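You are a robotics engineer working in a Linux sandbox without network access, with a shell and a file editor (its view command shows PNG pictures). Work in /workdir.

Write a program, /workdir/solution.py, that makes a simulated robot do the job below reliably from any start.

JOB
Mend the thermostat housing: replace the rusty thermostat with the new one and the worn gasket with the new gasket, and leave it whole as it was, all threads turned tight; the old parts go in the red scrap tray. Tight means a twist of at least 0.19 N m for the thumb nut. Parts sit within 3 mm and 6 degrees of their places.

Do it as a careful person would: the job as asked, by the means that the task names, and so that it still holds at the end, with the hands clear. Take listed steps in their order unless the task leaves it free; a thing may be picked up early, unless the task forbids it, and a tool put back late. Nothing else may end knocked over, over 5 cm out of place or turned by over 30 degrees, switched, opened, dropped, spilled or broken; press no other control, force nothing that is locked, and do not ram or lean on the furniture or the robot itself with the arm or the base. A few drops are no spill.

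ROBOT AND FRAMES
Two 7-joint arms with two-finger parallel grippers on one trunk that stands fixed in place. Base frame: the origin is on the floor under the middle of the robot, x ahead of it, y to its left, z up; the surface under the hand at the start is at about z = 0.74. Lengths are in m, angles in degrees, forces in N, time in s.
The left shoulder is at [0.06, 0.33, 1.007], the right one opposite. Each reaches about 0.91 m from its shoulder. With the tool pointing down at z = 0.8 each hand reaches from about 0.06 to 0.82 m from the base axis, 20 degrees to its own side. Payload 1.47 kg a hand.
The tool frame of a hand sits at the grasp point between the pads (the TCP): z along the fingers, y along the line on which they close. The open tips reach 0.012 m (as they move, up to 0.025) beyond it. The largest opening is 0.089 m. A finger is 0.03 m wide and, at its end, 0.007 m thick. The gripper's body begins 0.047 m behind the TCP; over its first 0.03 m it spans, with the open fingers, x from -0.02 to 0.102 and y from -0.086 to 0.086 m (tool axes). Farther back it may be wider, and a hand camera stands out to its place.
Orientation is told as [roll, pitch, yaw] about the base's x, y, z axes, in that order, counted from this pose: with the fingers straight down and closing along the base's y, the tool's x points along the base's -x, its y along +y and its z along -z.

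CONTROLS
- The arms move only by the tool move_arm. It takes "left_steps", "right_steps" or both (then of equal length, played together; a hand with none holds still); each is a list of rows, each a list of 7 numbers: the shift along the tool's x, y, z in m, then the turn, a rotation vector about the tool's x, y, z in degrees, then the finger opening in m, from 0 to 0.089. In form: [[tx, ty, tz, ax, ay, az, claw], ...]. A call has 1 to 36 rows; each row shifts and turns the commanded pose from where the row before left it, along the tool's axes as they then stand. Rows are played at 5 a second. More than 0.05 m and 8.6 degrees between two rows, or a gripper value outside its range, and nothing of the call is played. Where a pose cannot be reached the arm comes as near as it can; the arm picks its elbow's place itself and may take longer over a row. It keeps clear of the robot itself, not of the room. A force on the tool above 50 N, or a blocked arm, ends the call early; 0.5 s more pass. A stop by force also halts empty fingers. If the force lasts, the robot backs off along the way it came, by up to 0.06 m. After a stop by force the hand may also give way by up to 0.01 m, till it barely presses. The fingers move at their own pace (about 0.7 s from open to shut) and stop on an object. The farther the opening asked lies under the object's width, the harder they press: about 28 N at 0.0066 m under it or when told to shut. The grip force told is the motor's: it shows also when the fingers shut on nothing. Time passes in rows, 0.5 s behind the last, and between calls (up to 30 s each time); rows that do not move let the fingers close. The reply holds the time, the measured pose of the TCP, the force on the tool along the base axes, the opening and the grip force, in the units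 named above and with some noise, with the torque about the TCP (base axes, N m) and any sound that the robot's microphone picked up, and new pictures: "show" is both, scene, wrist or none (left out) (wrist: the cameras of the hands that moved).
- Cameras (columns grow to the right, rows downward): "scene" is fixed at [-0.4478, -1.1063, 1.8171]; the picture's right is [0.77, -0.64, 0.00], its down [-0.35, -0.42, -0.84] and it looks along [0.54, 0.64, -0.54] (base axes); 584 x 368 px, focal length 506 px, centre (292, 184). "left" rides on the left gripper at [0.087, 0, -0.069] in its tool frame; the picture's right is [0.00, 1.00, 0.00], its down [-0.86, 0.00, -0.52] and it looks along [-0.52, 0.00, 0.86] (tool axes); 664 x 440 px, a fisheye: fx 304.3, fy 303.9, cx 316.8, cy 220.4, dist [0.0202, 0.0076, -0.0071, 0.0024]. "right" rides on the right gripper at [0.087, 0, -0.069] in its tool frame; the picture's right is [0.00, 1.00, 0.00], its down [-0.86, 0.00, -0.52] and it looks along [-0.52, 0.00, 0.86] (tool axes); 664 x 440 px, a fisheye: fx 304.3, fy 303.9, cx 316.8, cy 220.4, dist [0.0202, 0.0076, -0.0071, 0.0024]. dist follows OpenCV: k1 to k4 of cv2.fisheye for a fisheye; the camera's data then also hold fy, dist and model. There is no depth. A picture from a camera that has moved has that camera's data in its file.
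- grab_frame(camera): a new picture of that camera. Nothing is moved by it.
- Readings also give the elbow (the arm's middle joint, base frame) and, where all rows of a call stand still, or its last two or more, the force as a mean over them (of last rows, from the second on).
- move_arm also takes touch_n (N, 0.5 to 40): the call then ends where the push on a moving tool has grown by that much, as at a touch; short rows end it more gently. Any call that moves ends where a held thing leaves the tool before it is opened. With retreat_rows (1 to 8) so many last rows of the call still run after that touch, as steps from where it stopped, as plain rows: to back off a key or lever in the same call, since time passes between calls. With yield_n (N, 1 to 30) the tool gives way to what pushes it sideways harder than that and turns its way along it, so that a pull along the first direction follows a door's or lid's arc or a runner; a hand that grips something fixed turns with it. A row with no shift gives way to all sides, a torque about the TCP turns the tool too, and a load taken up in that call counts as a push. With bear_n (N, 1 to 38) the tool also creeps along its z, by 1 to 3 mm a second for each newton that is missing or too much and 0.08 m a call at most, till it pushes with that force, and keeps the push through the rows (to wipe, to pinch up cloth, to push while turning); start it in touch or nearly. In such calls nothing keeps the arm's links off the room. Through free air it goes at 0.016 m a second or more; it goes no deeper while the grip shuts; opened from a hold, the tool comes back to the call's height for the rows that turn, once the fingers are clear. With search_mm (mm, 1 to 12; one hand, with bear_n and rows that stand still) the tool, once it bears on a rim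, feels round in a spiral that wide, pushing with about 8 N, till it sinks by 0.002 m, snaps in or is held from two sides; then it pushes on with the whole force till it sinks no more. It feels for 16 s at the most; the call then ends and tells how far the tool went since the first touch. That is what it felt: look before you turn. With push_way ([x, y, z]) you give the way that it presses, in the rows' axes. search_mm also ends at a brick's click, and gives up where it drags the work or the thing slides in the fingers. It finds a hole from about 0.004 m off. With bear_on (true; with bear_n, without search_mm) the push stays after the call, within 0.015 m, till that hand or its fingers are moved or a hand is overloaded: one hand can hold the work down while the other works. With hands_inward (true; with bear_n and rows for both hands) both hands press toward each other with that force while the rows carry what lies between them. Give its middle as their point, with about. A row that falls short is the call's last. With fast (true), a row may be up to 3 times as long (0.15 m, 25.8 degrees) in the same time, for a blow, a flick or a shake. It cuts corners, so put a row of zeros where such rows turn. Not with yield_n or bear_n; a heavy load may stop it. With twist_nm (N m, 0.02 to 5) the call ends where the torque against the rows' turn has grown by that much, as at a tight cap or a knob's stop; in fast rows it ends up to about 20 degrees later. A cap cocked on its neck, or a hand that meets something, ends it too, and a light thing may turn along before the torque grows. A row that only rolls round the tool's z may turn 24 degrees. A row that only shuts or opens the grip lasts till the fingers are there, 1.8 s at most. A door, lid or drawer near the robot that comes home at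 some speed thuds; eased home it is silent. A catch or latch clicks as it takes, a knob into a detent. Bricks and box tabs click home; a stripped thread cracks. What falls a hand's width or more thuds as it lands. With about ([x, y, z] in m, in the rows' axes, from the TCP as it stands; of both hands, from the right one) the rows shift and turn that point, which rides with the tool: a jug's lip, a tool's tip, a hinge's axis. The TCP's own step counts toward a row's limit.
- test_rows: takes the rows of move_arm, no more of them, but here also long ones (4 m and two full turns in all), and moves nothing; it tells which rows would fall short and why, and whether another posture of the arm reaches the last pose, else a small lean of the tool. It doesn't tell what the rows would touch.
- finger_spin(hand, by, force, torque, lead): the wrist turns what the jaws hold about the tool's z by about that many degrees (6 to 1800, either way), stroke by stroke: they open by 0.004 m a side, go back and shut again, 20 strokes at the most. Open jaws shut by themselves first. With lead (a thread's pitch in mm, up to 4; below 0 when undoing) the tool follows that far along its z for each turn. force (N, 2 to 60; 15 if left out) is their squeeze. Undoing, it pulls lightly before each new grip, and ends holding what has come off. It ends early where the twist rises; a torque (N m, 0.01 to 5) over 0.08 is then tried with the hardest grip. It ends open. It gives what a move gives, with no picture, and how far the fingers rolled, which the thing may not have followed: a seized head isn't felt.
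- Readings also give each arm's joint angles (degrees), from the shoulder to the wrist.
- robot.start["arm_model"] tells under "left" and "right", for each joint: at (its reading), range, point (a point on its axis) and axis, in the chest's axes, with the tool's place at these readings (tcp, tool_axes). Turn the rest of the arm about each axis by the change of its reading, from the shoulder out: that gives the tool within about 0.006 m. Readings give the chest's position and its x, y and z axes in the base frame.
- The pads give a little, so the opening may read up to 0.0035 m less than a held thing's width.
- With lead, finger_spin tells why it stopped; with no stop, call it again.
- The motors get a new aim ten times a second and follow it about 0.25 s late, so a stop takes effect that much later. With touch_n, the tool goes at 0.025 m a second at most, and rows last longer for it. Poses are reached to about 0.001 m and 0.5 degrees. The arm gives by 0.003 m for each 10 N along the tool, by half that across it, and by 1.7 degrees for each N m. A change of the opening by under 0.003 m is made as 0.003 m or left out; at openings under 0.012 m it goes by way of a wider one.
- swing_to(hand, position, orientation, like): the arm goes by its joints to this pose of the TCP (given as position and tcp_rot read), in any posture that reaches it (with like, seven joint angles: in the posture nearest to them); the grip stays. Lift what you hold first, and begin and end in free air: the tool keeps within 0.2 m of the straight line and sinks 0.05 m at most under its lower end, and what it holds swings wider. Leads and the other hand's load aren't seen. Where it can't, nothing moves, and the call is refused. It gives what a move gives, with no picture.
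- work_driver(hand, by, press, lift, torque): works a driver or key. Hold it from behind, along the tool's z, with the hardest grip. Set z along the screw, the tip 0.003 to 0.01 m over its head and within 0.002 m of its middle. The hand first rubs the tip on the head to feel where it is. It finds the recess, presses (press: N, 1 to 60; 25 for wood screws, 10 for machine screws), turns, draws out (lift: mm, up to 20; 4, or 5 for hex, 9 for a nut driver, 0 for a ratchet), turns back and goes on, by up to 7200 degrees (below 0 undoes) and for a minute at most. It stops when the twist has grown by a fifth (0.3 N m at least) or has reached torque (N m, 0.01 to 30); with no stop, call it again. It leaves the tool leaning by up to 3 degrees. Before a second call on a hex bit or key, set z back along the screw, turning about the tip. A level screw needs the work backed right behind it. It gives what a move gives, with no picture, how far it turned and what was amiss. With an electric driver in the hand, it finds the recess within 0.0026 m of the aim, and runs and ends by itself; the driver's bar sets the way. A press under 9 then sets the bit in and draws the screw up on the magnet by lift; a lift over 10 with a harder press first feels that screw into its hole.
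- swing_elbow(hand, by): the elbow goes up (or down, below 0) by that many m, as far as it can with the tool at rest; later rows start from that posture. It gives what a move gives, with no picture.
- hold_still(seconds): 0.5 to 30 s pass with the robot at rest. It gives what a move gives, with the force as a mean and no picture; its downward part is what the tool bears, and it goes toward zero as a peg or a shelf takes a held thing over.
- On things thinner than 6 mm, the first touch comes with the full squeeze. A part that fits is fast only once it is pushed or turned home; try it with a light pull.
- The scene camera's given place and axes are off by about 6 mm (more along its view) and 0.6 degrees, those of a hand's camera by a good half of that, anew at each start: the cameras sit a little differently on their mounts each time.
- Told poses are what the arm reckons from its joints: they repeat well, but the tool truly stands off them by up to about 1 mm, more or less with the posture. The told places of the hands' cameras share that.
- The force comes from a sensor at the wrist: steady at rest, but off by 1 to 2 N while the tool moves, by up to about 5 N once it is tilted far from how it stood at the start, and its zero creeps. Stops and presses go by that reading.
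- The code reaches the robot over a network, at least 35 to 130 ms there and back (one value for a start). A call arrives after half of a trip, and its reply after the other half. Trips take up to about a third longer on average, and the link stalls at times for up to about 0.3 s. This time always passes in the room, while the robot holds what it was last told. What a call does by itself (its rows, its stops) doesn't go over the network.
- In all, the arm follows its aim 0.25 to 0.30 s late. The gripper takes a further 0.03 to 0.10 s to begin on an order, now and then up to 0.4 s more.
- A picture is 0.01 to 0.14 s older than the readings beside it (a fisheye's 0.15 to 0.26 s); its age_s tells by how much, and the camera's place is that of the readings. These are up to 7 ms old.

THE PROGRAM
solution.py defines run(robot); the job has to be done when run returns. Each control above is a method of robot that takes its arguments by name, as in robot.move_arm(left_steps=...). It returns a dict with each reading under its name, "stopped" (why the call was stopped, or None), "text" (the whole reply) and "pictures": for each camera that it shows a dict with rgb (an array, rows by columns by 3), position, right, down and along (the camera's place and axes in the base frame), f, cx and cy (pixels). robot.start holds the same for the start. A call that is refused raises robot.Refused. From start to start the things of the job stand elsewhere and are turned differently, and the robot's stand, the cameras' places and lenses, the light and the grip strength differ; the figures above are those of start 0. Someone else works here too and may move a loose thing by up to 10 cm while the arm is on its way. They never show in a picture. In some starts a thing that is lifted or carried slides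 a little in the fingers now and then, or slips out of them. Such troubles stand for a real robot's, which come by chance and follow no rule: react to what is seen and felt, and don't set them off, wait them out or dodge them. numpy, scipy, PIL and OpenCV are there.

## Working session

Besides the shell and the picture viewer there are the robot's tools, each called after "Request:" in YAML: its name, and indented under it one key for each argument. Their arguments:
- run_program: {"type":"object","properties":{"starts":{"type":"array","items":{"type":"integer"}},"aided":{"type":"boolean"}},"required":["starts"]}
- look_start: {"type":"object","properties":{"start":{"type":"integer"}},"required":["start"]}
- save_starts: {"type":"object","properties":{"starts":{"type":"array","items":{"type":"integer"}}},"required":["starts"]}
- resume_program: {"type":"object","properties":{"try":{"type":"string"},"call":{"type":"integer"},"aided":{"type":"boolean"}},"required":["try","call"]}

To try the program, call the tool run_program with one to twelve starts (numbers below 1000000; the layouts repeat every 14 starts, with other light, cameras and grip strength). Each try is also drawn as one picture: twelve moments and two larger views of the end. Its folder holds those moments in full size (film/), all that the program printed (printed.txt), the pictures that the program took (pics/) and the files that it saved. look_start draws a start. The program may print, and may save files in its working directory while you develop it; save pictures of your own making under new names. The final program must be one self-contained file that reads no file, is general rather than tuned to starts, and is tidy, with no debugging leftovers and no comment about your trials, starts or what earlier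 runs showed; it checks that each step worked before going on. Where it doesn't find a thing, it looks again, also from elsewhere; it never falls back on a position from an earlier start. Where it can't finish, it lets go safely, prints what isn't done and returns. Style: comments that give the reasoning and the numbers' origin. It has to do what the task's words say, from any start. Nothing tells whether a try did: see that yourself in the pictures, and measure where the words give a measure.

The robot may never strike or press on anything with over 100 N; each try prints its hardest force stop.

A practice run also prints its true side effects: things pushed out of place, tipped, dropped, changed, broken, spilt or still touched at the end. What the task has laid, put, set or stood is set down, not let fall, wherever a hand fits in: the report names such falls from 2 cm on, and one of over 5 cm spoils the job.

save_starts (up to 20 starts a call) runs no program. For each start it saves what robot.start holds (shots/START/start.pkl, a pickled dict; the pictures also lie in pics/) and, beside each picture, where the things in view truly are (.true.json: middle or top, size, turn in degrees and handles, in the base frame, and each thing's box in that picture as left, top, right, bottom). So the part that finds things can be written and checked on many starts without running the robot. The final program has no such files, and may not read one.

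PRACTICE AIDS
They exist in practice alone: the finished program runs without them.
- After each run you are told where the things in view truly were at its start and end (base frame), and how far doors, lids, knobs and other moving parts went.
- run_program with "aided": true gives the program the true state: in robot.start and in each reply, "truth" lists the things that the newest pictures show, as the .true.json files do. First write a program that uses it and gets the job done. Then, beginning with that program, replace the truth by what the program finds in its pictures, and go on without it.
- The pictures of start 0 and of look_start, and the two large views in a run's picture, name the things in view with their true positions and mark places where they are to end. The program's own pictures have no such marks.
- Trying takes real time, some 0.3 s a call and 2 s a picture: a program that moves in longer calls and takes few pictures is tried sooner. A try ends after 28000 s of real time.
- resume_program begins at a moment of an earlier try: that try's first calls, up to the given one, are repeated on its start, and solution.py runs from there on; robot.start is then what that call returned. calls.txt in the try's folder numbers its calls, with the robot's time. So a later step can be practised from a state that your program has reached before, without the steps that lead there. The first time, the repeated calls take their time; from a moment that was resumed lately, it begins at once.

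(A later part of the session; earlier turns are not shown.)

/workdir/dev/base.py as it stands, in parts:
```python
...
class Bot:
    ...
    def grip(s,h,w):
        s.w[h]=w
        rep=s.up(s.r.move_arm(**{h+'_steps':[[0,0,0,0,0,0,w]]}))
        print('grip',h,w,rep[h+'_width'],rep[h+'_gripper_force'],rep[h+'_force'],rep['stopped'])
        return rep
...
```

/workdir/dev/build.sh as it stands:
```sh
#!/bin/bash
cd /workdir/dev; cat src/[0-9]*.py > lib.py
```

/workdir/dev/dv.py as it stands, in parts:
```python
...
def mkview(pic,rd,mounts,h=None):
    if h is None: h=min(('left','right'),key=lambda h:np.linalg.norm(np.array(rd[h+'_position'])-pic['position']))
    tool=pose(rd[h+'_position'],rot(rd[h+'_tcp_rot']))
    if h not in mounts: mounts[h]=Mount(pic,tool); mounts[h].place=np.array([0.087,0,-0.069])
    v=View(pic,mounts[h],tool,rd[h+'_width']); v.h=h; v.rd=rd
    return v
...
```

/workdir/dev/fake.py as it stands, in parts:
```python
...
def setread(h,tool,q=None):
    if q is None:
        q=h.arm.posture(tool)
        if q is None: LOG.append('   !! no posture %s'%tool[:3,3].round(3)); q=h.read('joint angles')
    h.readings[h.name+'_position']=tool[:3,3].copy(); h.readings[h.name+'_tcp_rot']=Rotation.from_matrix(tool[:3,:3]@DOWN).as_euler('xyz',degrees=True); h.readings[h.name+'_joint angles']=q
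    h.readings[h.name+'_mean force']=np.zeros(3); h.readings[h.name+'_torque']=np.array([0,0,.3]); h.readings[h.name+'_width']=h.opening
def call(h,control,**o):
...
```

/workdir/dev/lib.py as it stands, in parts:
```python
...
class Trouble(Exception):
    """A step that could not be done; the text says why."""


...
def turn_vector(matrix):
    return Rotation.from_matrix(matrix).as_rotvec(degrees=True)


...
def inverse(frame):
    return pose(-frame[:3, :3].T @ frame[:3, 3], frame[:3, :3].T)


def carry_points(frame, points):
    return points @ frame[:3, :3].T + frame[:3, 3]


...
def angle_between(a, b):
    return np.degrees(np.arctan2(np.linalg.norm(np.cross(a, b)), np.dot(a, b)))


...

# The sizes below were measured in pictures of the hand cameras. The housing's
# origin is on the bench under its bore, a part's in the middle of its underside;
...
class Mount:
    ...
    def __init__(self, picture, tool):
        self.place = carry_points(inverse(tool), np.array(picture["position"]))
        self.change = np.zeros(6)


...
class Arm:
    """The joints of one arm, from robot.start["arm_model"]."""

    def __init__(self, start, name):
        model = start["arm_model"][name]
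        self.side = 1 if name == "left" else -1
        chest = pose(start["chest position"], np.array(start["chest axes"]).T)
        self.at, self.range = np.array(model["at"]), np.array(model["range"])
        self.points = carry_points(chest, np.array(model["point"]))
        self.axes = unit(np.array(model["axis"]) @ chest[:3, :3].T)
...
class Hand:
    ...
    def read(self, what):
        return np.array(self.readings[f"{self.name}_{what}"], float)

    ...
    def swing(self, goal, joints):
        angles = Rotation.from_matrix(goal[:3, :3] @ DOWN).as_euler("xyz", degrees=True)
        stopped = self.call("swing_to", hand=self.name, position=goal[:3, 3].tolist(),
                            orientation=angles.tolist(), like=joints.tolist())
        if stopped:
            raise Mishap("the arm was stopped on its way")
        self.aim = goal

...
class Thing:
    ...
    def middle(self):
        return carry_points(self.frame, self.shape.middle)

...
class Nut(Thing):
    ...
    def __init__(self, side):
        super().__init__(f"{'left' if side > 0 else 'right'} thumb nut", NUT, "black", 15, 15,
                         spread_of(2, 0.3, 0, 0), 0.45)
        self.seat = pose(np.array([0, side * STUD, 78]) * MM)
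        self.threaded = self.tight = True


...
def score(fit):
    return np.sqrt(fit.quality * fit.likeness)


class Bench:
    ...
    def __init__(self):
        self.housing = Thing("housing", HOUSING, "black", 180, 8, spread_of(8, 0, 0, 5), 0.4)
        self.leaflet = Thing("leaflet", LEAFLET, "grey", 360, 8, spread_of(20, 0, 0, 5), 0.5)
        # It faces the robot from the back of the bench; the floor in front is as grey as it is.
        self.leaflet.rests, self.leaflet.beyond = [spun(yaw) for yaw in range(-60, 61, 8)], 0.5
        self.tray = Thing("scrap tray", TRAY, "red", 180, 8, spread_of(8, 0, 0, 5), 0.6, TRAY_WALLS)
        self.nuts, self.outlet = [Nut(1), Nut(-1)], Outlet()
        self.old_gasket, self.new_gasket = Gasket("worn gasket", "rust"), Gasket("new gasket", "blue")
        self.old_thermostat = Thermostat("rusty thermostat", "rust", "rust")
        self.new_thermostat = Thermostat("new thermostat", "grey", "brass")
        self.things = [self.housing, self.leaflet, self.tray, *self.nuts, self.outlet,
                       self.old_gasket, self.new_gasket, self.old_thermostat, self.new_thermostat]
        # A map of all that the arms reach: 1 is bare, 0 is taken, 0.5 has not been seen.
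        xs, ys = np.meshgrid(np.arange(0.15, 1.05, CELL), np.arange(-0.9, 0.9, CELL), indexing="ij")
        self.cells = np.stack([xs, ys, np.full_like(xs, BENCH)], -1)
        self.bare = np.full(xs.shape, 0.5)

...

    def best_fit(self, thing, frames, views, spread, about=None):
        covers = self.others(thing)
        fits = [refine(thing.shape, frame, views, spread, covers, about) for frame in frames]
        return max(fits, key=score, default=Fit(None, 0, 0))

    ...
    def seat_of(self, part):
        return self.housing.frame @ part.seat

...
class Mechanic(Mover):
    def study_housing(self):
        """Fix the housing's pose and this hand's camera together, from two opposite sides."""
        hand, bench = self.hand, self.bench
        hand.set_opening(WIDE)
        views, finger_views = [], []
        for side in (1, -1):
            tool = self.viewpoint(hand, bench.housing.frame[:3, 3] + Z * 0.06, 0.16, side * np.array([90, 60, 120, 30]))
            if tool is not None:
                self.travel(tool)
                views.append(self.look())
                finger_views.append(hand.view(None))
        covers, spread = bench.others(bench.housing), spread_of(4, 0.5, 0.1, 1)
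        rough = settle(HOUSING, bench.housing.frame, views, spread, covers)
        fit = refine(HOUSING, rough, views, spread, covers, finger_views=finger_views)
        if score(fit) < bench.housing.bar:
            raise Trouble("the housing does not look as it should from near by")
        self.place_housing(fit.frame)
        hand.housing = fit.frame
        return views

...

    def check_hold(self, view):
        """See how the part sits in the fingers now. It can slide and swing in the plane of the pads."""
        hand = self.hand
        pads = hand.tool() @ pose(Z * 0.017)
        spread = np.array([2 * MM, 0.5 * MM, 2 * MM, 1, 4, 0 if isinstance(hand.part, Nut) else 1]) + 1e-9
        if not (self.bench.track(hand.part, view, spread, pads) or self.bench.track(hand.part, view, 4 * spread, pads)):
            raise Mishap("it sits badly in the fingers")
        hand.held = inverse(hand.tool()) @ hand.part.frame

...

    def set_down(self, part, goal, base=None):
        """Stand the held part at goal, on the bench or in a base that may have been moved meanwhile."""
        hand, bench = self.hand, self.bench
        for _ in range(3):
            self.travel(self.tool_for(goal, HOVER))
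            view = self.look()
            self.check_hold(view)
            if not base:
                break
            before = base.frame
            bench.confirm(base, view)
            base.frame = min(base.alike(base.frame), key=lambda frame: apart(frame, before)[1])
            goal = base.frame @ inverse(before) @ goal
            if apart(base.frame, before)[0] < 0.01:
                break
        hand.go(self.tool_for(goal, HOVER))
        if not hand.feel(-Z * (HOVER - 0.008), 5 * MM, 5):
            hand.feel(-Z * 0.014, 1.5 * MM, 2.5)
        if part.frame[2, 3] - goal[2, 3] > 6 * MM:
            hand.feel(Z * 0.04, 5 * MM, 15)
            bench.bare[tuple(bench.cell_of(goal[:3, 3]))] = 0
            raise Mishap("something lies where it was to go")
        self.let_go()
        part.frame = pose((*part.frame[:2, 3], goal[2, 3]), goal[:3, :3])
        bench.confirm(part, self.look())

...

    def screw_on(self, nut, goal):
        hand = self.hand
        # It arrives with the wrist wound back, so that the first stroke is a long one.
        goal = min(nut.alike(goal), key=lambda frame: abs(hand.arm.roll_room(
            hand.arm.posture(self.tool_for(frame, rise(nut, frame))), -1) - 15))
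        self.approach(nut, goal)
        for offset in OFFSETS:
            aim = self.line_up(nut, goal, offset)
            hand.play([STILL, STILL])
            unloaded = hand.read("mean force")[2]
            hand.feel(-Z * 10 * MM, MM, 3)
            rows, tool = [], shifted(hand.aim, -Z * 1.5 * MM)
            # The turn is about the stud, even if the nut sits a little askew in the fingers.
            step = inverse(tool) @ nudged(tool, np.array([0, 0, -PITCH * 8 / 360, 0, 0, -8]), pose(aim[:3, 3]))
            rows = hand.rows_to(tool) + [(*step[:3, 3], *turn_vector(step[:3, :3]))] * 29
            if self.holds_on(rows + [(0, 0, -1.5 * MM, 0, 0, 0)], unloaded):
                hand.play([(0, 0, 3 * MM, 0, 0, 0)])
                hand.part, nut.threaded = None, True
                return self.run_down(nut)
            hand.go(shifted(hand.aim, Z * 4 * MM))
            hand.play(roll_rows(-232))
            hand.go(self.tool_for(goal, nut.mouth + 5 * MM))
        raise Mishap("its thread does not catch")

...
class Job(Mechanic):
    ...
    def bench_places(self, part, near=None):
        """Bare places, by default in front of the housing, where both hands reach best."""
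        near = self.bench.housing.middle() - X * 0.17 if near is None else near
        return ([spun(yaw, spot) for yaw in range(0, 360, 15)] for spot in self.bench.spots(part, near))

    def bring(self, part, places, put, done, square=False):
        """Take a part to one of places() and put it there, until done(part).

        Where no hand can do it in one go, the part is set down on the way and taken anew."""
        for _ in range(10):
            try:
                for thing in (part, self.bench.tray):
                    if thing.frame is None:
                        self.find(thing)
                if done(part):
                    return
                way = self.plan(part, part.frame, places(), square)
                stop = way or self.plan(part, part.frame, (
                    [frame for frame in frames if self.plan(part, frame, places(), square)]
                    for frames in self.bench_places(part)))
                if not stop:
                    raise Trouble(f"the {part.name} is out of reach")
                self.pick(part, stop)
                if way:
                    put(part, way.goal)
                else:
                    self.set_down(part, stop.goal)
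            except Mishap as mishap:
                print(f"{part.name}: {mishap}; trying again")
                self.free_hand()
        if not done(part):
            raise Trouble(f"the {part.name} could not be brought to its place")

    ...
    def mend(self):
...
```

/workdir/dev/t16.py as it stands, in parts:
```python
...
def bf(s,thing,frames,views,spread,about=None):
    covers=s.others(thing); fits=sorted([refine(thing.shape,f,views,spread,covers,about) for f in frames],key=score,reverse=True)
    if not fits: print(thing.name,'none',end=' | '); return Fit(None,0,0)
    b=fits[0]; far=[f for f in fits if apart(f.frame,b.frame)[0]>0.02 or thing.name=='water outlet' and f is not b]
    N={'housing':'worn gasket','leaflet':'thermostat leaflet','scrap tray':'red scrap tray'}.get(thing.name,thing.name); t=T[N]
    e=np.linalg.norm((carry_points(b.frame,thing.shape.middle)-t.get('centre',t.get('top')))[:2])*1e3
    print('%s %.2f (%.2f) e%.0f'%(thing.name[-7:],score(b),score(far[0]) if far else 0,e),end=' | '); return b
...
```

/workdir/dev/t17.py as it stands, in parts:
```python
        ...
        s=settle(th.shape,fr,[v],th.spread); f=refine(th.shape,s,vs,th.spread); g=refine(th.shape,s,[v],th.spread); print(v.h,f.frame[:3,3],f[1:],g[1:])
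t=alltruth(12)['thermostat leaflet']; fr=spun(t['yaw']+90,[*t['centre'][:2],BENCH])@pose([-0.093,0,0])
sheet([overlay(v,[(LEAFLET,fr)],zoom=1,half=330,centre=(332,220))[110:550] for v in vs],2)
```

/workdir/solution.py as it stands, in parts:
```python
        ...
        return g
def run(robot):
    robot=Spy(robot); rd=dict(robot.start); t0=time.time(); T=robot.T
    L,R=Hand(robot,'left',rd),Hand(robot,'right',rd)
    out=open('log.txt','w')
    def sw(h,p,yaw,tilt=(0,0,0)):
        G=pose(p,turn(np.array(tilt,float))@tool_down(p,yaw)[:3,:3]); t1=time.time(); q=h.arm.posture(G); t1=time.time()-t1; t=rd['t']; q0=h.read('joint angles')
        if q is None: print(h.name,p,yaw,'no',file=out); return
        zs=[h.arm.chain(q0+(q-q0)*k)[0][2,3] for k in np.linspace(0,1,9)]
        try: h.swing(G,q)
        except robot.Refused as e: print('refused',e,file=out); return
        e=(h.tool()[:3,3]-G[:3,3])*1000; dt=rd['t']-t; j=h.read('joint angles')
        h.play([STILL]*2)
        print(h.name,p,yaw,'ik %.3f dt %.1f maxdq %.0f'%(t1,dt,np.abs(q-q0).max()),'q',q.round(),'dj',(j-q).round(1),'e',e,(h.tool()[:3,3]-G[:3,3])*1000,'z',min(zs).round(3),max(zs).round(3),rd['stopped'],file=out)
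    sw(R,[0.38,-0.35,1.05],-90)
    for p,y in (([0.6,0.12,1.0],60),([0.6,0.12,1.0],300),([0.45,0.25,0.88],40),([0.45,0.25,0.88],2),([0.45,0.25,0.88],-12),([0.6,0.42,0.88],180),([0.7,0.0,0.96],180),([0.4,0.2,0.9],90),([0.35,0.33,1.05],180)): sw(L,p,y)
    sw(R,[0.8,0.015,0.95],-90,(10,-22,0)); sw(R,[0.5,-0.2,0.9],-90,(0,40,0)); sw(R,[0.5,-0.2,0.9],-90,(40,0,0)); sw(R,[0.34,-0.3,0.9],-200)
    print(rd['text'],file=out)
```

```bash
cd /workdir/dev && python3 - <<'E'
def sub(f,a,b):
    s=open(f).read(); assert a in s,(f,a); open(f,'w').write(s.replace(a,b,1))
f='src/50_job.py'
sub(f,'''        """Bare places, by default in front of the housing, where both hands reach best."""
        near = self.bench.housing.middle() - X * 0.17 if near is None else near
''','''        """Bare places, by default in front of the housing, where both hands reach best; each nut on its side."""
        if near is None:
            housing = self.bench.housing.middle()
            near = housing - X * 0.17 + 2.3 * (self.bench.seat_of(part)[:3, 3] - housing)
''')
open('src/90_run.py','w').write('''

def run(robot):
    Job(robot).mend()
''')
E
cat > devtail.py <<'E'


# ===== development only =====
import pickle,time,traceback
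np.set_printoptions(suppress=True,precision=2,linewidth=220)
_LOG=[None]
def log(*a):
    if _LOG[0] is None: _LOG[0]=open('log.txt','w',buffering=1)
    print(*a,file=_LOG[0])
class Spy:
    def __init__(s,robot):
        s.r=robot; s.start=robot.start; s.Refused=robot.Refused; s.rd=dict(robot.start); s.n=0; s.T={}; s.truth=robot.start.get('truth') or []; s.job=None
    def __getattr__(s,name):
        f=getattr(s.r,name)
        def g(**kw):
            try: rep=f(**kw)
            except s.Refused as e: log('REFUSED',name,e); raise
            s.n+=1; s.rd.update(rep)
            if rep.get('truth') is not None: s.truth=rep['truth']
            h=kw.get('hand') or ('left' if 'left_steps' in kw else 'right' if 'right_steps' in kw else s.job.hand.name)
            rows=np.array(kw.get(h+'_steps',np.zeros((0,7))))
            o=' '.join(f'{k}={v}' for k,v in kw.items() if not k.endswith('steps') and k not in('hand','position','orientation','like'))
            d='%dr d%s a%s' %(len(rows),(rows[:,:3].sum(0)*1e3).round(1),rows[:,3:6].sum(0).round(1)) if len(rows) else name
            log('  %3d %6.1f %s %s %s -> %s rot%s w%.1f F%s%s T%.2f J7 %.0f %s'%(s.n,rep['t'],h[0],d,o,(np.array(rep[h+'_position'])*1e3).round(1),np.array(rep[h+'_tcp_rot']),rep[h+'_width']*1e3,np.array(rep[h+'_force']),
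                ' m%.1f'%rep[h+'_mean force'][2] if h+'_mean force' in rep else '',rep[h+'_torque'][2],rep[h+'_joint angles'][6],('STOP '+rep['stopped'][:90]) if rep['stopped'] else ''))
            for l in rep['text'].split('\n'):
                if any(w in l.lower() for w in('sound','heard','thud','click','crack','short','could not')): log('      TEXT',l[:200])
            for c,pic in (rep.get('pictures') or {}).items():
                if c!='scene' and kw.get('show'):
                    hd=s.job.hand
                    pickle.dump({'pic':pic,'truth':rep.get('truth'),'rd':{k:v for k,v in s.rd.items() if k not in('pictures','arm_model','truth')},'mount':(hd.mount.place,hd.mount.change),
                                 'frames':{t.name:t.frame for t in s.job.bench.things},'held':(hd.part.name,hd.held) if hd.part else None},open(f'{s.n:03d}{c[0]}.pkl','wb'))
            return rep
        return g
def describe(thing,frame):
    if frame is None: return 'None'
    c=carry_points(frame,thing.shape.middle); N={'housing':'worn gasket','leaflet':'thermostat leaflet','scrap tray':'red scrap tray'}.get(thing.name,'thumb nut' if 'nut' in thing.name else thing.name)
    ts=[t for t in SPY.truth if t['name']==N and 'centre' in t]; t=min(ts,key=lambda t:np.linalg.norm(c-t['centre']),default=None)
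    return '%s yaw %.1f tilt %.1f'%((c*1e3).round(1),np.degrees(np.arctan2(frame[1,0],frame[0,0])),angle_between(frame[:3,2],Z))+(' | truth-est %s yaw %.0f tilt %.0f'%(((t['centre']-c)*1e3).round(1),t['yaw']+90,t['tilt']) if t else '')
def trace(cls,name,after=None):
    f=getattr(cls,name)
    def g(self,*a,**k):
        if not after: log(name.upper(),*[x.name for x in a if isinstance(x,Thing)],*[(x.hand.name,[g is x.grip for g in a[0].grips].index(True)) for x in a if isinstance(x,Way)])
        try: r=f(self,*a,**k)
        except Trouble as e:
            if not hasattr(e,'told'): e.told=1; log('!!!',type(e).__name__,name,e)
            raise
        if after: after(self,r,*a,**k)
        return r
    setattr(cls,name,g)
trace(Bench,'best_fit',lambda s,r,thing,*a,**k:log('      fit %s q%.2f l%.2f s%.2f'%(thing.name,r.quality,r.likeness,score(r)),describe(thing,r.frame)))
trace(Mechanic,'study_housing',lambda s,r:log('      study',s.hand.name,s.hand.mount.change*[1e3,1e3,1e3,1,1,1],describe(s.bench.housing,s.hand.housing)))
trace(Mechanic,'check_hold',lambda s,r,v:log('      held',(s.hand.held[:3,3]*1e3).round(1),turn_vector(s.hand.held[:3,:3]@s.hand.grip.flat[:3,:3]).round(1),'nominal',(inverse(s.hand.grip.flat)[:3,3]*1e3).round(1)))
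for _n in('pick','set_down','insert','screw_on','unscrew','run_down','tighten','find','free_hand','line_up','park'): trace(Job,_n)
_Job=Job
def Job(robot):
    job=_Job(robot); robot.job=job; return job
_run=run
def run(robot):
    global SPY
    SPY=Spy(robot); t0=time.time()
    try: _run(SPY)
    except Exception: print(traceback.format_exc()[-1500:]); log(traceback.format_exc())
    log('END real %.0f cpu %.0f'%(time.time()-t0,time.process_time()))
E
cat > mk.sh <<'E'
#!/bin/bash
cd /workdir/dev; ./build.sh; cat lib.py devtail.py $1 > ../solution.py; cd ..; python3 -c "import solution"
E
chmod +x mk.sh; ./mk.sh
```

```text
(no output)
```

Request:
run_program:
  starts: [0,1,6,13]
  aided: true

```text
start 0: the program ran to its end; ended at 717 s after 377 calls; force stops 0; side effects: none; picture: runs/015_start0/film.png
truly, at the start (base frame, m): new thermostat middle [0.439, -0.057, 0.763], turned 178.0 degrees; new gasket middle [0.487, -0.345, 0.746], turned -150.0 degrees; water outlet middle [0.65, 0.12, 0.855], turned -90.0 degrees; thumb nut middle [0.645, 0.174, 0.834], turned -90.0 degrees; thumb nut middle [0.645, 0.066, 0.834], turned -90.0 degrees; worn gasket middle [0.645, 0.12, 0.81], turned -90.0 degrees; red scrap tray top [0.567, 0.419, 0.744], turned -60.0 degrees; red scrap tray middle [0.567, 0.419, 0.752], turned -60.0 degrees; ribbed board middle [0.499, -0.25, 0.748], turned -69.0 degrees; drilled block middle [0.625, -0.09, 0.756], turned -90.0 degrees
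truly, at the end (base frame, m): new gasket middle [0.645, 0.12, 0.81], turned 90.0 degrees; water outlet middle [0.65, 0.121, 0.855], turned -90.0 degrees; thumb nut middle [0.645, 0.174, 0.834], turned -91.0 degrees; thumb nut middle [0.645, 0.066, 0.834], turned 21.0 degrees; worn gasket middle [0.582, 0.394, 0.75], turned -60.0 degrees; red scrap tray top [0.567, 0.419, 0.744], turned -60.0 degrees; belt pulley middle [0.393, -0.318, 0.749], turned -71.0 degrees; red scrap tray middle [0.567, 0.419, 0.752], turned -60.0 degrees; ribbed board middle [0.499, -0.25, 0.748], turned -69.0 degrees

start 1: the program ran to its end; ended at 406 s after 191 calls; force stops 0; side effects: none; picture: runs/015_start1/film.png
truly, at the start (base frame, m): new thermostat middle [0.668, -0.269, 0.763], turned -130.0 degrees; new gasket middle [0.605, -0.451, 0.758], turned 163.0 degrees; water outlet middle [0.6, -0.03, 0.855], turned -90.0 degrees; thumb nut middle [0.595, 0.024, 0.834], turned -90.0 degrees; thumb nut middle [0.595, -0.084, 0.834], turned -90.0 degrees; worn gasket middle [0.595, -0.03, 0.81], turned -90.0 degrees; red scrap tray top [0.586, 0.217, 0.744], turned -69.0 degrees; red scrap tray middle [0.586, 0.217, 0.752], turned -69.0 degrees
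truly, at the end (base frame, m): new thermostat middle [0.668, -0.269, 0.763], turned -130.0 degrees; new gasket middle [0.605, -0.451, 0.758], turned 163.0 degrees; water outlet middle [0.424, -0.03, 0.787], turned -90.0 degrees; thumb nut middle [0.43, 0.089, 0.756], turned 105.0 degrees; thumb nut middle [0.43, -0.15, 0.756], turned 85.0 degrees; rusty thermostat middle [0.595, -0.03, 0.798], turned -90.0 degrees; worn gasket middle [0.576, 0.243, 0.75], turned -70.0 degrees; red scrap tray top [0.586, 0.217, 0.744], turned -69.0 degrees; belt pulley middle [0.467, -0.43, 0.749], turned -92.0 degrees
rusty thermostat: the rusty thermostat is not where it was; trying again
Traceback (most recent call last):
  File "solution.py", line 1560, in run
    try: _run(SPY)
         ~~~~^^^^^
  File "solution.py", line 1498, in run
    Job(robot).mend()
    ~~~~~~~~~~~~~~~^^
  File "solution.py", line 1491, in mend
    self.scrap(part)
    ~~~~~~~~~~^^^^^^
  File "solution.py", line 1478, in scrap
    self.bring(part, places, lambda part, goal: self.set_down(part, goal, bench.tray), bench.in_tray)
    ~~~~~~~~~~^^^^^^^^^^^^^^^^^^^^^^^^^^^^^^^^^^^^^^^^^^^^^^^^^^^^^^^^^^^^^^^^^^^^^^^^^^^^^^^^^^^^^^^
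  File "solution.py", line 1430, in bring
    self.find(thing)
    ~~~~~~~~~^^^^^^^
  File "solution.py", line 1542, in g
    try: r=f(self,*a,**k)
           ~^^^^^^^^^^^^^
  File "solution.py", line 1197, in find
    raise Trouble(f"the {thing.name} is nowhere to be seen")
<run_path>.Trouble: the rusty thermostat is nowhere to be seen

start 6: the program ran to its end; ended at 846 s after 466 calls; force stops 0; side effects: stat nut1 is still touched; picture: runs/015_start6/film.png
truly, at the start (base frame, m): new thermostat middle [0.466, 0.053, 0.763], turned 147.0 degrees; new gasket middle [0.678, -0.242, 0.757], turned 103.0 degrees; water outlet middle [0.65, 0.17, 0.855], turned -90.0 degrees; thumb nut middle [0.645, 0.224, 0.834], turned -90.0 degrees; thumb nut middle [0.645, 0.116, 0.834], turned -90.0 degrees; worn gasket middle [0.645, 0.17, 0.81], turned -90.0 degrees; red scrap tray top [0.751, 0.452, 0.744], turned -121.0 degrees
truly, at the end (base frame, m): new gasket middle [0.645, 0.17, 0.81], turned 90.0 degrees; water outlet middle [0.649, 0.17, 0.855], turned -90.0 degrees; thumb nut middle [0.645, 0.224, 0.834], turned -4.0 degrees; thumb nut middle [0.645, 0.116, 0.834], turned 163.0 degrees; rusty thermostat middle [0.76, 0.528, 0.767], turned -1.0 degrees; worn gasket middle [0.743, 0.424, 0.75], turned -121.0 degrees; red scrap tray top [0.751, 0.452, 0.744], turned -121.0 degrees; drilled block middle [0.625, -0.04, 0.756], turned -90.0 degrees; ribbed board middle [0.639, -0.175, 0.748], turned -77.0 degrees; thermostat leaflet middle [1.0, 0.04, 0.873], turned -106.0 degrees; red scrap tray middle [0.751, 0.452, 0.752], turned -121.0 degrees; belt pulley middle [0.517, -0.23, 0.749], turned -92.0 degrees
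Traceback (most recent call last):
  File "solution.py", line 1560, in run
    try: _run(SPY)
         ~~~~^^^^^
  File "solution.py", line 1498, in run
    Job(robot).mend()
    ~~~~~~~~~~~~~~~^^
  File "solution.py", line 1493, in mend
    self.install(part)
    ~~~~~~~~~~~~^^^^^^
  File "solution.py", line 1482, in install
    self.bring(part, lambda: [part.alike(bench.seat_of(part))],
    ~~~~~~~~~~^^^^^^^^^^^^^^^^^^^^^^^^^^^^^^^^^^^^^^^^^^^^^^^^^
  File "solution.py", line 1441, in bring
    put(part, way.goal)
    ~~~^^^^^^^^^^^^^^^^
  File "solution.py", line 1542, in g
    try: r=f(self,*a,**k)
           ~^^^^^^^^^^^^^
  File "solution.py", line 1358, in screw_on
    return self.run_down(nut)
           ~~~~~~~~~~~~~^^^^^
  File "solution.py", line 1542, in g
    try: r=f(self,*a,**k)
           ~^^^^^^^^^^^^^
  File "solution.py", line 1373, in run_down
    self.tighten(nut)
    ~~~~~~~~~~~~^^^^^
  File "solution.py", line 1542, in g
    try: r=f(self,*a,**k)
           ~^^^^^^^^^^^^^
  File "solution.py", line 1384, in tighten
    raise Trouble(f"the {nut.name} does not get tight")
<run_path>.Trouble: the right thumb nut does not get tight

start 13: the program ran to its end; ended at 565 s after 309 calls; force stops 0; side effects: none; picture: runs/015_start13/film.png
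truly, at the start (base frame, m): new thermostat middle [0.501, -0.192, 0.763], turned -157.0 degrees; new gasket middle [0.612, -0.436, 0.758], turned 137.0 degrees; water outlet middle [0.65, -0.03, 0.855], turned -90.0 degrees; thumb nut middle [0.645, 0.024, 0.834], turned -90.0 degrees; thumb nut middle [0.645, -0.084, 0.834], turned -90.0 degrees; worn gasket middle [0.645, -0.03, 0.81], turned -90.0 degrees; red scrap tray top [0.575, 0.235, 0.744], turned -75.0 degrees; drilled block middle [0.625, -0.24, 0.756], turned -90.0 degrees; belt pulley middle [0.517, -0.43, 0.749], turned -92.0 degrees
truly, at the end (base frame, m): new thermostat middle [0.539, -0.062, 0.764], turned -92.0 degrees; new gasket middle [0.612, -0.436, 0.758], turned 137.0 degrees; water outlet middle [0.423, -0.332, 0.787], turned -135.0 degrees; thumb nut middle [0.461, 0.09, 0.756], turned 40.0 degrees; thumb nut middle [0.46, -0.099, 0.756], turned 73.0 degrees; rusty thermostat middle [0.586, 0.312, 0.767], turned -75.0 degrees; worn gasket middle [0.583, 0.207, 0.75], turned -75.0 degrees; red scrap tray top [0.575, 0.235, 0.744], turned -75.0 degrees; belt pulley middle [0.517, -0.43, 0.749], turned -92.0 degrees
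new thermostat: it does not go in; trying again
Traceback (most recent call last):
  File "solution.py", line 1560, in run
    try: _run(SPY)
         ~~~~^^^^^
  File "solution.py", line 1498, in run
    Job(robot).mend()
    ~~~~~~~~~~~~~~~^^
  File "solution.py", line 1493, in mend
    self.install(part)
    ~~~~~~~~~~~~^^^^^^
  File "solution.py", line 1482, in install
    self.bring(part, lambda: [part.alike(bench.seat_of(part))],
    ~~~~~~~~~~^^^^^^^^^^^^^^^^^^^^^^^^^^^^^^^^^^^^^^^^^^^^^^^^^
  File "solution.py", line 1430, in bring
    self.find(thing)
    ~~~~~~~~~^^^^^^^
  File "solution.py", line 1542, in g
    try: r=f(self,*a,**k)
           ~^^^^^^^^^^^^^
  File "solution.py", line 1197, in find
    raise Trouble(f"the {thing.name} is nowhere to be seen")
<run_path>.Trouble: the new thermostat is nowhere to be seen
```

```bash
cd /workdir; tail -1 runs/015_start0/log.txt; sed -n 1,75p runs/015_start0/log.txt | cut -c1-175
```

```text
END real 930 cpu 21
      fit leaflet q0.74 l0.54 s0.63 [907.3 177.2 873. ] yaw -13.3 tilt 0.0
      fit housing q0.61 l0.42 s0.51 [644.  116.3 783. ] yaw -179.8 tilt 0.0 | truth-est [ 1.   3.7 27. ] yaw 0 tilt 0
      fit scrap tray q0.79 l0.73 s0.76 [566.  415.7 751.5] yaw 119.8 tilt 0.0 | truth-est [1.  3.3 0.5] yaw 30 tilt 0
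      fit new gasket q0.79 l0.89 s0.84 [ 483.7 -340.6  753.3] yaw 120.0 tilt 2.6 | truth-est [ 3.3 -4.4 -7.3] yaw -60 tilt 0
      fit new thermostat q0.57 l0.70 s0.63 [438.  -57.9 763.3] yaw 86.9 tilt 0.0 | truth-est [ 1.   0.9 -0.3] yaw 268 tilt 0
PARK
    1   10.0 r swing_to  -> [ 299.2 -460.  1080.4] rot[  0.    0.1 -89.9] w88.9 F[0.  0.2 0. ] T0.00 J7 -118 
    2   12.1 l swing_to  -> [645.  116.2 959.5] rot[ 0.3  0.1 70.1] w88.9 F[-0.6  0.   0.4] T0.00 J7 -90 
    3   12.9 l 1r d[0. 0. 0.] a[0. 0. 0.] show=wrist -> [644.6 116.5 959.9] rot[ 0.2  0.  70. ] w88.9 F[-0.4 -0.1 -0.1] m0.0 T0.00 J7 -90 
    4   17.4 l swing_to  -> [643.9 116.2 959.7] rot[   0.1    0.  -110.2] w88.9 F[-0.1  0.   0. ] T0.00 J7 90 
    5   18.1 l 1r d[0. 0. 0.] a[0. 0. 0.] show=wrist -> [643.9 116.2 959.9] rot[   0.1    0.  -110.3] w88.9 F[-0.1 -0.2  0. ] m-0.1 T0.00 J7 90 
      study left [-3.69 -0.59  0.87 -0.16  0.62 -0.06] [645.1 120.1 783. ] yaw 179.9 tilt 0.0 | truth-est [-0.1 -0.1 27. ] yaw 0 tilt 0
      fit water outlet q0.51 l0.32 s0.41 [647.8 120.2 854.8] yaw -0.1 tilt 0.0 | truth-est [ 2.2 -0.2  0.2] yaw 0 tilt 0
PICK left thumb nut ('left', 0)
    6   20.0 l 1r d[0. 0. 0.] a[0. 0. 0.]  -> [643.9 116.2 959.8] rot[   0.1    0.  -110.3] w33.6 F[-0.1 -0.1 -0.2] m-0.1 T0.00 J7 90 
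    7   21.0 l swing_to  -> [644.9 173.9 946.1] rot[   0.1   -0.1 -105.4] w33.6 F[-0.1  0.2 -0.2] T0.01 J7 89 
    8   21.9 l swing_to  -> [645.8 174.1 916.2] rot[   0.1    0.  -105.4] w33.6 F[ 0.1  0.  -0.1] T-0.01 J7 89 
    9   22.6 l 1r d[0. 0. 0.] a[0. 0. 0.] show=wrist -> [645.5 174.1 916.1] rot[   0.1    0.  -105.4] w33.6 F[-0.1  0.   0.1] m0.1 T0.00 J7 89 
      fit left thumb nut q0.65 l0.49 s0.56 [644.9 174.4 833.3] yaw -105.1 tilt 0.0 | truth-est [ 0.1 -0.4  0.7] yaw 0 tilt 0
   10   23.8 l 2r d[ 0.2 -0.4  0. ] a[-0. -0.  0.]  -> [644.9 174.5 916.4] rot[   0.1    0.  -105.4] w33.6 F[ 0.1 -0.1  0.1] T0.00 J7 89 
   11   26.3 l 10r d[ 0.  0. 45.] a[0. 0. 0.] touch_n=5 -> [644.7 174.6 871. ] rot[   0.     0.  -105.4] w33.6 F[-0.1 -0.1  0.1] T0.00 J7 89 
   12   28.1 l 6r d[ 0. -0. 10.] a[0. 0. 0.] touch_n=3 -> [645.3 174.3 860.8] rot[   0.     0.  -105.4] w33.6 F[ 0.  -0.3  0.4] T0.00 J7 89 
   13   29.1 l 1r d[0. 0. 0.] a[0. 0. 0.]  -> [645.1 174.3 860.7] rot[   0.     0.  -105.5] w25.5 F[-0.8 -0.1  0.1] m0.2 T-0.03 J7 89 
UNSCREW left thumb nut
   14   30.1 l 1r d[0. 0. 0.] a[0. 0. 0.]  -> [645.2 174.3 860.8] rot[   0.    0. -105.] w34.3 F[0.  0.  0.1] m0.1 T0.01 J7 90 
   15   33.7 l 15r d[-0.2  0.4 -5.5] a[  0.   -0.  247.6]  -> [645.  174.  866.7] rot[ 0.  -0.1  7.4] w34.3 F[-0.2 -0.1  0.1] m0.1 T0.00 J7 -141 
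   16   34.7 l 1r d[0. 0. 0.] a[0. 0. 0.]  -> [645.  173.8 866.8] rot[ 0.  -0.1  7.3] w25.5 F[-0.3 -0.6  0.2] m0.1 T-0.04 J7 -141 
   17   38.7 l 17r d[ 0.  0. -4.] a[   0.     0.  -298.6]  -> [645.  174.  867.7] rot[  0.   0. -54.] w25.5 F[ 2.1 -1.5 -5.1] m-4.9 T0.01 J7 137 
   18   39.4 l 1r d[0. 0. 3.] a[0. 0. 0.]  -> [645.  174.  867.7] rot[  0.    0.  -54.2] w25.5 F[-0.5 -0.5 -0.7] T0.03 J7 137 
   19   40.4 l 1r d[0. 0. 0.] a[0. 0. 0.]  -> [645.1 174.1 867.8] rot[  0.    0.  -54.2] w34.3 F[-0.1 -0.2  0. ] m-0.1 T0.00 J7 137 
   20   44.4 l 17r d[0. 0. 1.] a[  0.  -0. 295.]  -> [645.3 174.3 866.4] rot[-0.1  0.  10.8] w34.3 F[-0.2 -0.3  0.3] m0.2 T0.01 J7 -138 
   21   45.8 l 1r d[0. 0. 0.] a[0. 0. 0.]  -> [645.3 174.2 866.5] rot[-0.2  0.  10.8] w25.9 F[-0.3 -0.4  0.3] m0.3 T0.01 J7 -138 
   22   49.8 l 17r d[ 0.  0. -4.] a[   0.     0.  -295.8]  -> [645.2 174.  867.8] rot[  0.   -0.1 -53.2] w25.9 F[ 2.4 -1.2 -4.7] m-4.7 T-0.02 J7 138 
   23   50.6 l 1r d[0. 0. 3.] a[0. 0. 0.]  -> [645.2 174.  867.8] rot[  0.   -0.1 -53.3] w25.9 F[-0.6 -0.4 -0.2] T0.03 J7 138 
   24   51.6 l 1r d[0. 0. 0.] a[0. 0. 0.]  -> [645.3 174.  867.9] rot[  0.   -0.1 -53.3] w34.3 F[-0.2 -0.1  0.3] m0.1 T0.01 J7 138 
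   25   55.5 l 17r d[0. 0. 1.] a[  0.   -0.  295.6]  -> [645.1 174.2 866.6] rot[ 0.1  0.  11.2] w34.3 F[-0.2 -0.1 -0.2] m0.1 T0.00 J7 -138 
   26   56.5 l 1r d[0. 0. 0.] a[0. 0. 0.]  -> [645.1 174.1 866.6] rot[ 0.1  0.  11.2] w25.9 F[-0.2 -0.2  0.1] m0.1 T0.00 J7 -138 
   27   60.5 l 17r d[ 0.  0. -4.] a[   0.     0.  -295.5]  -> [644.9 174.  867.3] rot[  0.1  -0.1 -53.4] w25.9 F[ 2.7 -0.8 -6.1] m-5.9 T-0.02 J7 137 
   28   61.3 l 1r d[0. 0. 3.] a[0. 0. 0.]  -> [644.9 174.  867.2] rot[  0.1  -0.1 -53.4] w25.9 F[-0.2 -0.2 -1.6] T0.03 J7 137 
   29   62.3 l 1r d[0. 0. 0.] a[0. 0. 0.]  -> [645.3 173.8 868.9] rot[  0.1  -0.1 -53.4] w33.6 F[-0.3  0.   0.3] m-0.5 T0.00 J7 137 
   30   66.3 l 17r d[0. 0. 1.] a[  0.   -0.  294.6]  -> [644.9 174.4 867. ] rot[ 0.1 -0.1 11.9] w33.6 F[-0.2 -0.2  0.1] m0.2 T0.01 J7 -137 
   31   67.3 l 1r d[0. 0. 0.] a[0. 0. 0.]  -> [645.  174.1 867.2] rot[ 0.1 -0.2 11.9] w25.9 F[-0.1 -0.5  0.4] m0.3 T0.01 J7 -137 
   32   71.3 l 17r d[ 0.  0. -4.] a[   0.     0.  -294.8]  -> [644.7 174.3 868.4] rot[  0.1  -0.1 -53.4] w25.9 F[ 1.1 -0.5 -7.2] m-6.1 T0.04 J7 137 
   33   72.0 l 1r d[0. 0. 3.] a[0. 0. 0.]  -> [644.8 174.3 868.4] rot[  0.1  -0.1 -53.4] w25.9 F[-1.8  0.  -2.1] T0.03 J7 137 
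   34   73.0 l 1r d[0. 0. 0.] a[0. 0. 0.]  -> [644.9 174.2 868.5] rot[  0.1  -0.1 -53.4] w33.6 F[-0.2  0.1  0.1] m-0.2 T0.00 J7 137 
   35   77.0 l 17r d[0. 0. 1.] a[  0.   -0.  294.6]  -> [645.3 174.7 867.2] rot[-0.1 -0.1 12.1] w33.6 F[-0.2 -0.3  0.4] m0.2 T0.01 J7 -138 
   36   78.0 l 1r d[0. 0. 0.] a[0. 0. 0.]  -> [645.4 174.3 867.4] rot[-0.1 -0.1 12.1] w25.9 F[-0.2 -0.4  0.3] m0.3 T0.00 J7 -138 
   37   82.0 l 17r d[ 0.  0. -4.] a[   0.     0.  -295.6]  -> [644.9 174.1 868.5] rot[  0.   -0.1 -52. ] w25.9 F[ 2.1 -0.7 -4.9] m-4.8 T-0.02 J7 138 
   38   82.8 l 1r d[0. 0. 3.] a[0. 0. 0.]  -> [645.  174.1 868.5] rot[  0.   -0.1 -52.1] w25.9 F[ 0.5 -0.4 -2.3] T0.03 J7 138 
   39   83.8 l 1r d[0. 0. 0.] a[0. 0. 0.]  -> [645.  174.1 868.8] rot[  0.   -0.2 -52.1] w33.6 F[ 0.  -0.1 -0.2] m-0.7 T0.00 J7 138 
   40   87.8 l 17r d[0. 0. 1.] a[  0.   -0.  295.9]  -> [644.8 173.8 868. ] rot[-0.1  0.1 11.8] w33.6 F[-0.3 -0.1  0. ] m-0.1 T0.01 J7 -138 
   41   88.8 l 1r d[0. 0. 0.] a[0. 0. 0.]  -> [644.8 174.2 868.3] rot[-0.1  0.1 11.8] w25.5 F[-0.7  0.9  0.3] m0.3 T0.00 J7 -138 
   42   92.7 l 17r d[ 0.  0. -4.] a[   0.     0.  -295.7]  -> [645.  174.4 869.1] rot[ -0.1   0.1 -52.2] w25.5 F[ 0.9 -0.7 -7.3] m-5.9 T0.02 J7 137 
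   43   93.5 l 1r d[0. 0. 3.] a[0. 0. 0.]  -> [645.  174.4 869.1] rot[ -0.1   0.1 -52.2] w25.5 F[-2.1  0.  -1.7] T0.02 J7 137 
   44   94.5 l 1r d[0. 0. 0.] a[0. 0. 0.]  -> [645.1 174.4 869.3] rot[ -0.1   0.  -52.2] w34.3 F[-0.3 -0.1 -0.1] m-0.4 T-0.01 J7 137 
   45   98.5 l 17r d[-0. -0.  1.] a[  0.   -0.  295.3]  -> [645.3 174.2 868.2] rot[ 0.  -0.1 12.4] w34.3 F[-0.3 -0.2  0. ] m0.1 T0.00 J7 -138 
   46   99.5 l 1r d[0. 0. 0.] a[0. 0. 0.]  -> [645.3 174.1 868.4] rot[ 0.1 -0.1 12.4] w25.5 F[-0.1 -0.5  0.2] m0.1 T0.02 J7 -138 
   47  103.5 l 17r d[ 0.  0. -4.] a[   0.     0.  -295.6]  -> [644.9 173.8 869.6] rot[  0.1  -0.1 -51.9] w25.5 F[ 2.4 -1.  -4.9] m-4.7 T-0.01 J7 137 
   48  104.3 l 1r d[0. 0. 3.] a[0. 0. 0.]  -> [645.  173.8 869.6] rot[  0.1  -0.1 -52.1] w25.5 F[-0.4 -0.1 -0.4] T0.03 J7 137 
   49  105.2 l 1r d[0. 0. 0.] a[0. 0. 0.]  -> [645.  173.8 869.6] rot[  0.1  -0.1 -52.1] w34.3 F[ 0.  -0.3  0. ] m-0.1 T0.01 J7 137 
   50  109.2 l 17r d[0. 0. 1.] a[  0.   -0.  295.1]  -> [644.9 174.1 868.3] rot[ 0.  -0.1 12.8] w34.3 F[-0.3 -0.1  0.1] m0.0 T0.00 J7 -138 
   51  110.2 l 1r d[0. 0. 0.] a[0. 0. 0.]  -> [644.8 174.3 868.4] rot[ 0.  -0.1 12.8] w25.2 F[-0.6  0.4  0.3] m0.3 T0.00 J7 -138 
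   52  114.2 l 17r d[ 0.  0. -4.] a[   0.     0.  -295.6]  -> [645.4 174.3 872.9] rot[  0.    0.  -51.6] w25.2 F[-0.1 -0.2 -0.5] m-0.3 T0.00 J7 138 
   53  115.8 l 5r d[  0.   0. -20.] a[0. 0. 0.] touch_n=15 -> [644.8 174.3 893.1] rot[  0.    0.  -51.6] w25.2 F[-0.1 -0.3 -0.3] T0.00 J7 138 
SET_DOWN left thumb nut
   54  118.3 l swing_to  -> [479.8 240.1 838.5] rot[  -0.2    0.  -134.9] w25.2 F[-0.2  0.1 -0.4] T0.00 J7 57 
   55  119.0 l 1r d[0. 0. 0.] a[0. 0. 0.] show=wrist -> [480.  240.  838.4] rot[  -0.2   -0.1 -134.8] w25.2 F[-0.1 -0.1 -0.3] m-0.5 T0.00 J7 57 
      fit left thumb nut q0.73 l0.81 s0.77 [480.1 240.3 810.6] yaw -134.8 tilt 0.3 | truth-est [-0.1 -0.3  0.4] yaw 124 tilt 0
      held [ 0.3 -0.1 43.1] [ 0.1  0.  -0. ] nominal [ 0.  0. 43.]
   56  120.0 l 1r d[-0.3  0.  -0.1] a[-0.1 -0.   0. ]  -> [479.9 240.  838.4] rot[  -0.2   -0.1 -134.8] w25.2 F[-0.4  0.  -0.6] T0.00 J7 57 
   57  122.5 l 10r d[ 0.  -0.1 47. ] a[0. 0. 0.] touch_n=5 -> [479.8 239.3 791. ] rot[   0.2   -0.1 -134.8] w25.2 F[-0.5 -0.2 -0.4] T0.01 J7 57 
   58  124.7 l 10r d[ 0. -0. 14.] a[0. 0. 0.] touch_n=2.5 -> [480.  239.7 783.2] rot[   0.2   -0.1 -134.8] w25.2 F[-0.5 -0.1  0.3] T0.00 J7 57 STOP stopped in row 8 (left hand
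   59  125.7 l 1r d[0. 0. 0.] a[0. 0. 0.]  -> [480.  239.6 783.2] rot[   0.2   -0.1 -134.8] w34.3 F[-0.4 -0.1  0.2] m0.3 T0.00 J7 57 
   60  128.6 l 12r d[  0.   0. -55.] a[0. 0. 0.] touch_n=8 -> [479.5 239.6 838.3] rot[   0.2   -0.1 -134.9] w34.3 F[-0.7 -0.1 -0.1] T0.00 J7 57 
   61  129.4 l 1r d[0. 0. 0.] a[0. 0. 0.] show=wrist -> [479.4 240.  838.6] rot[   0.2   -0.1 -134.8] w34.3 F[-0.3 -0.1  0.1] m-0.0 T-0.01 J7 57 
```

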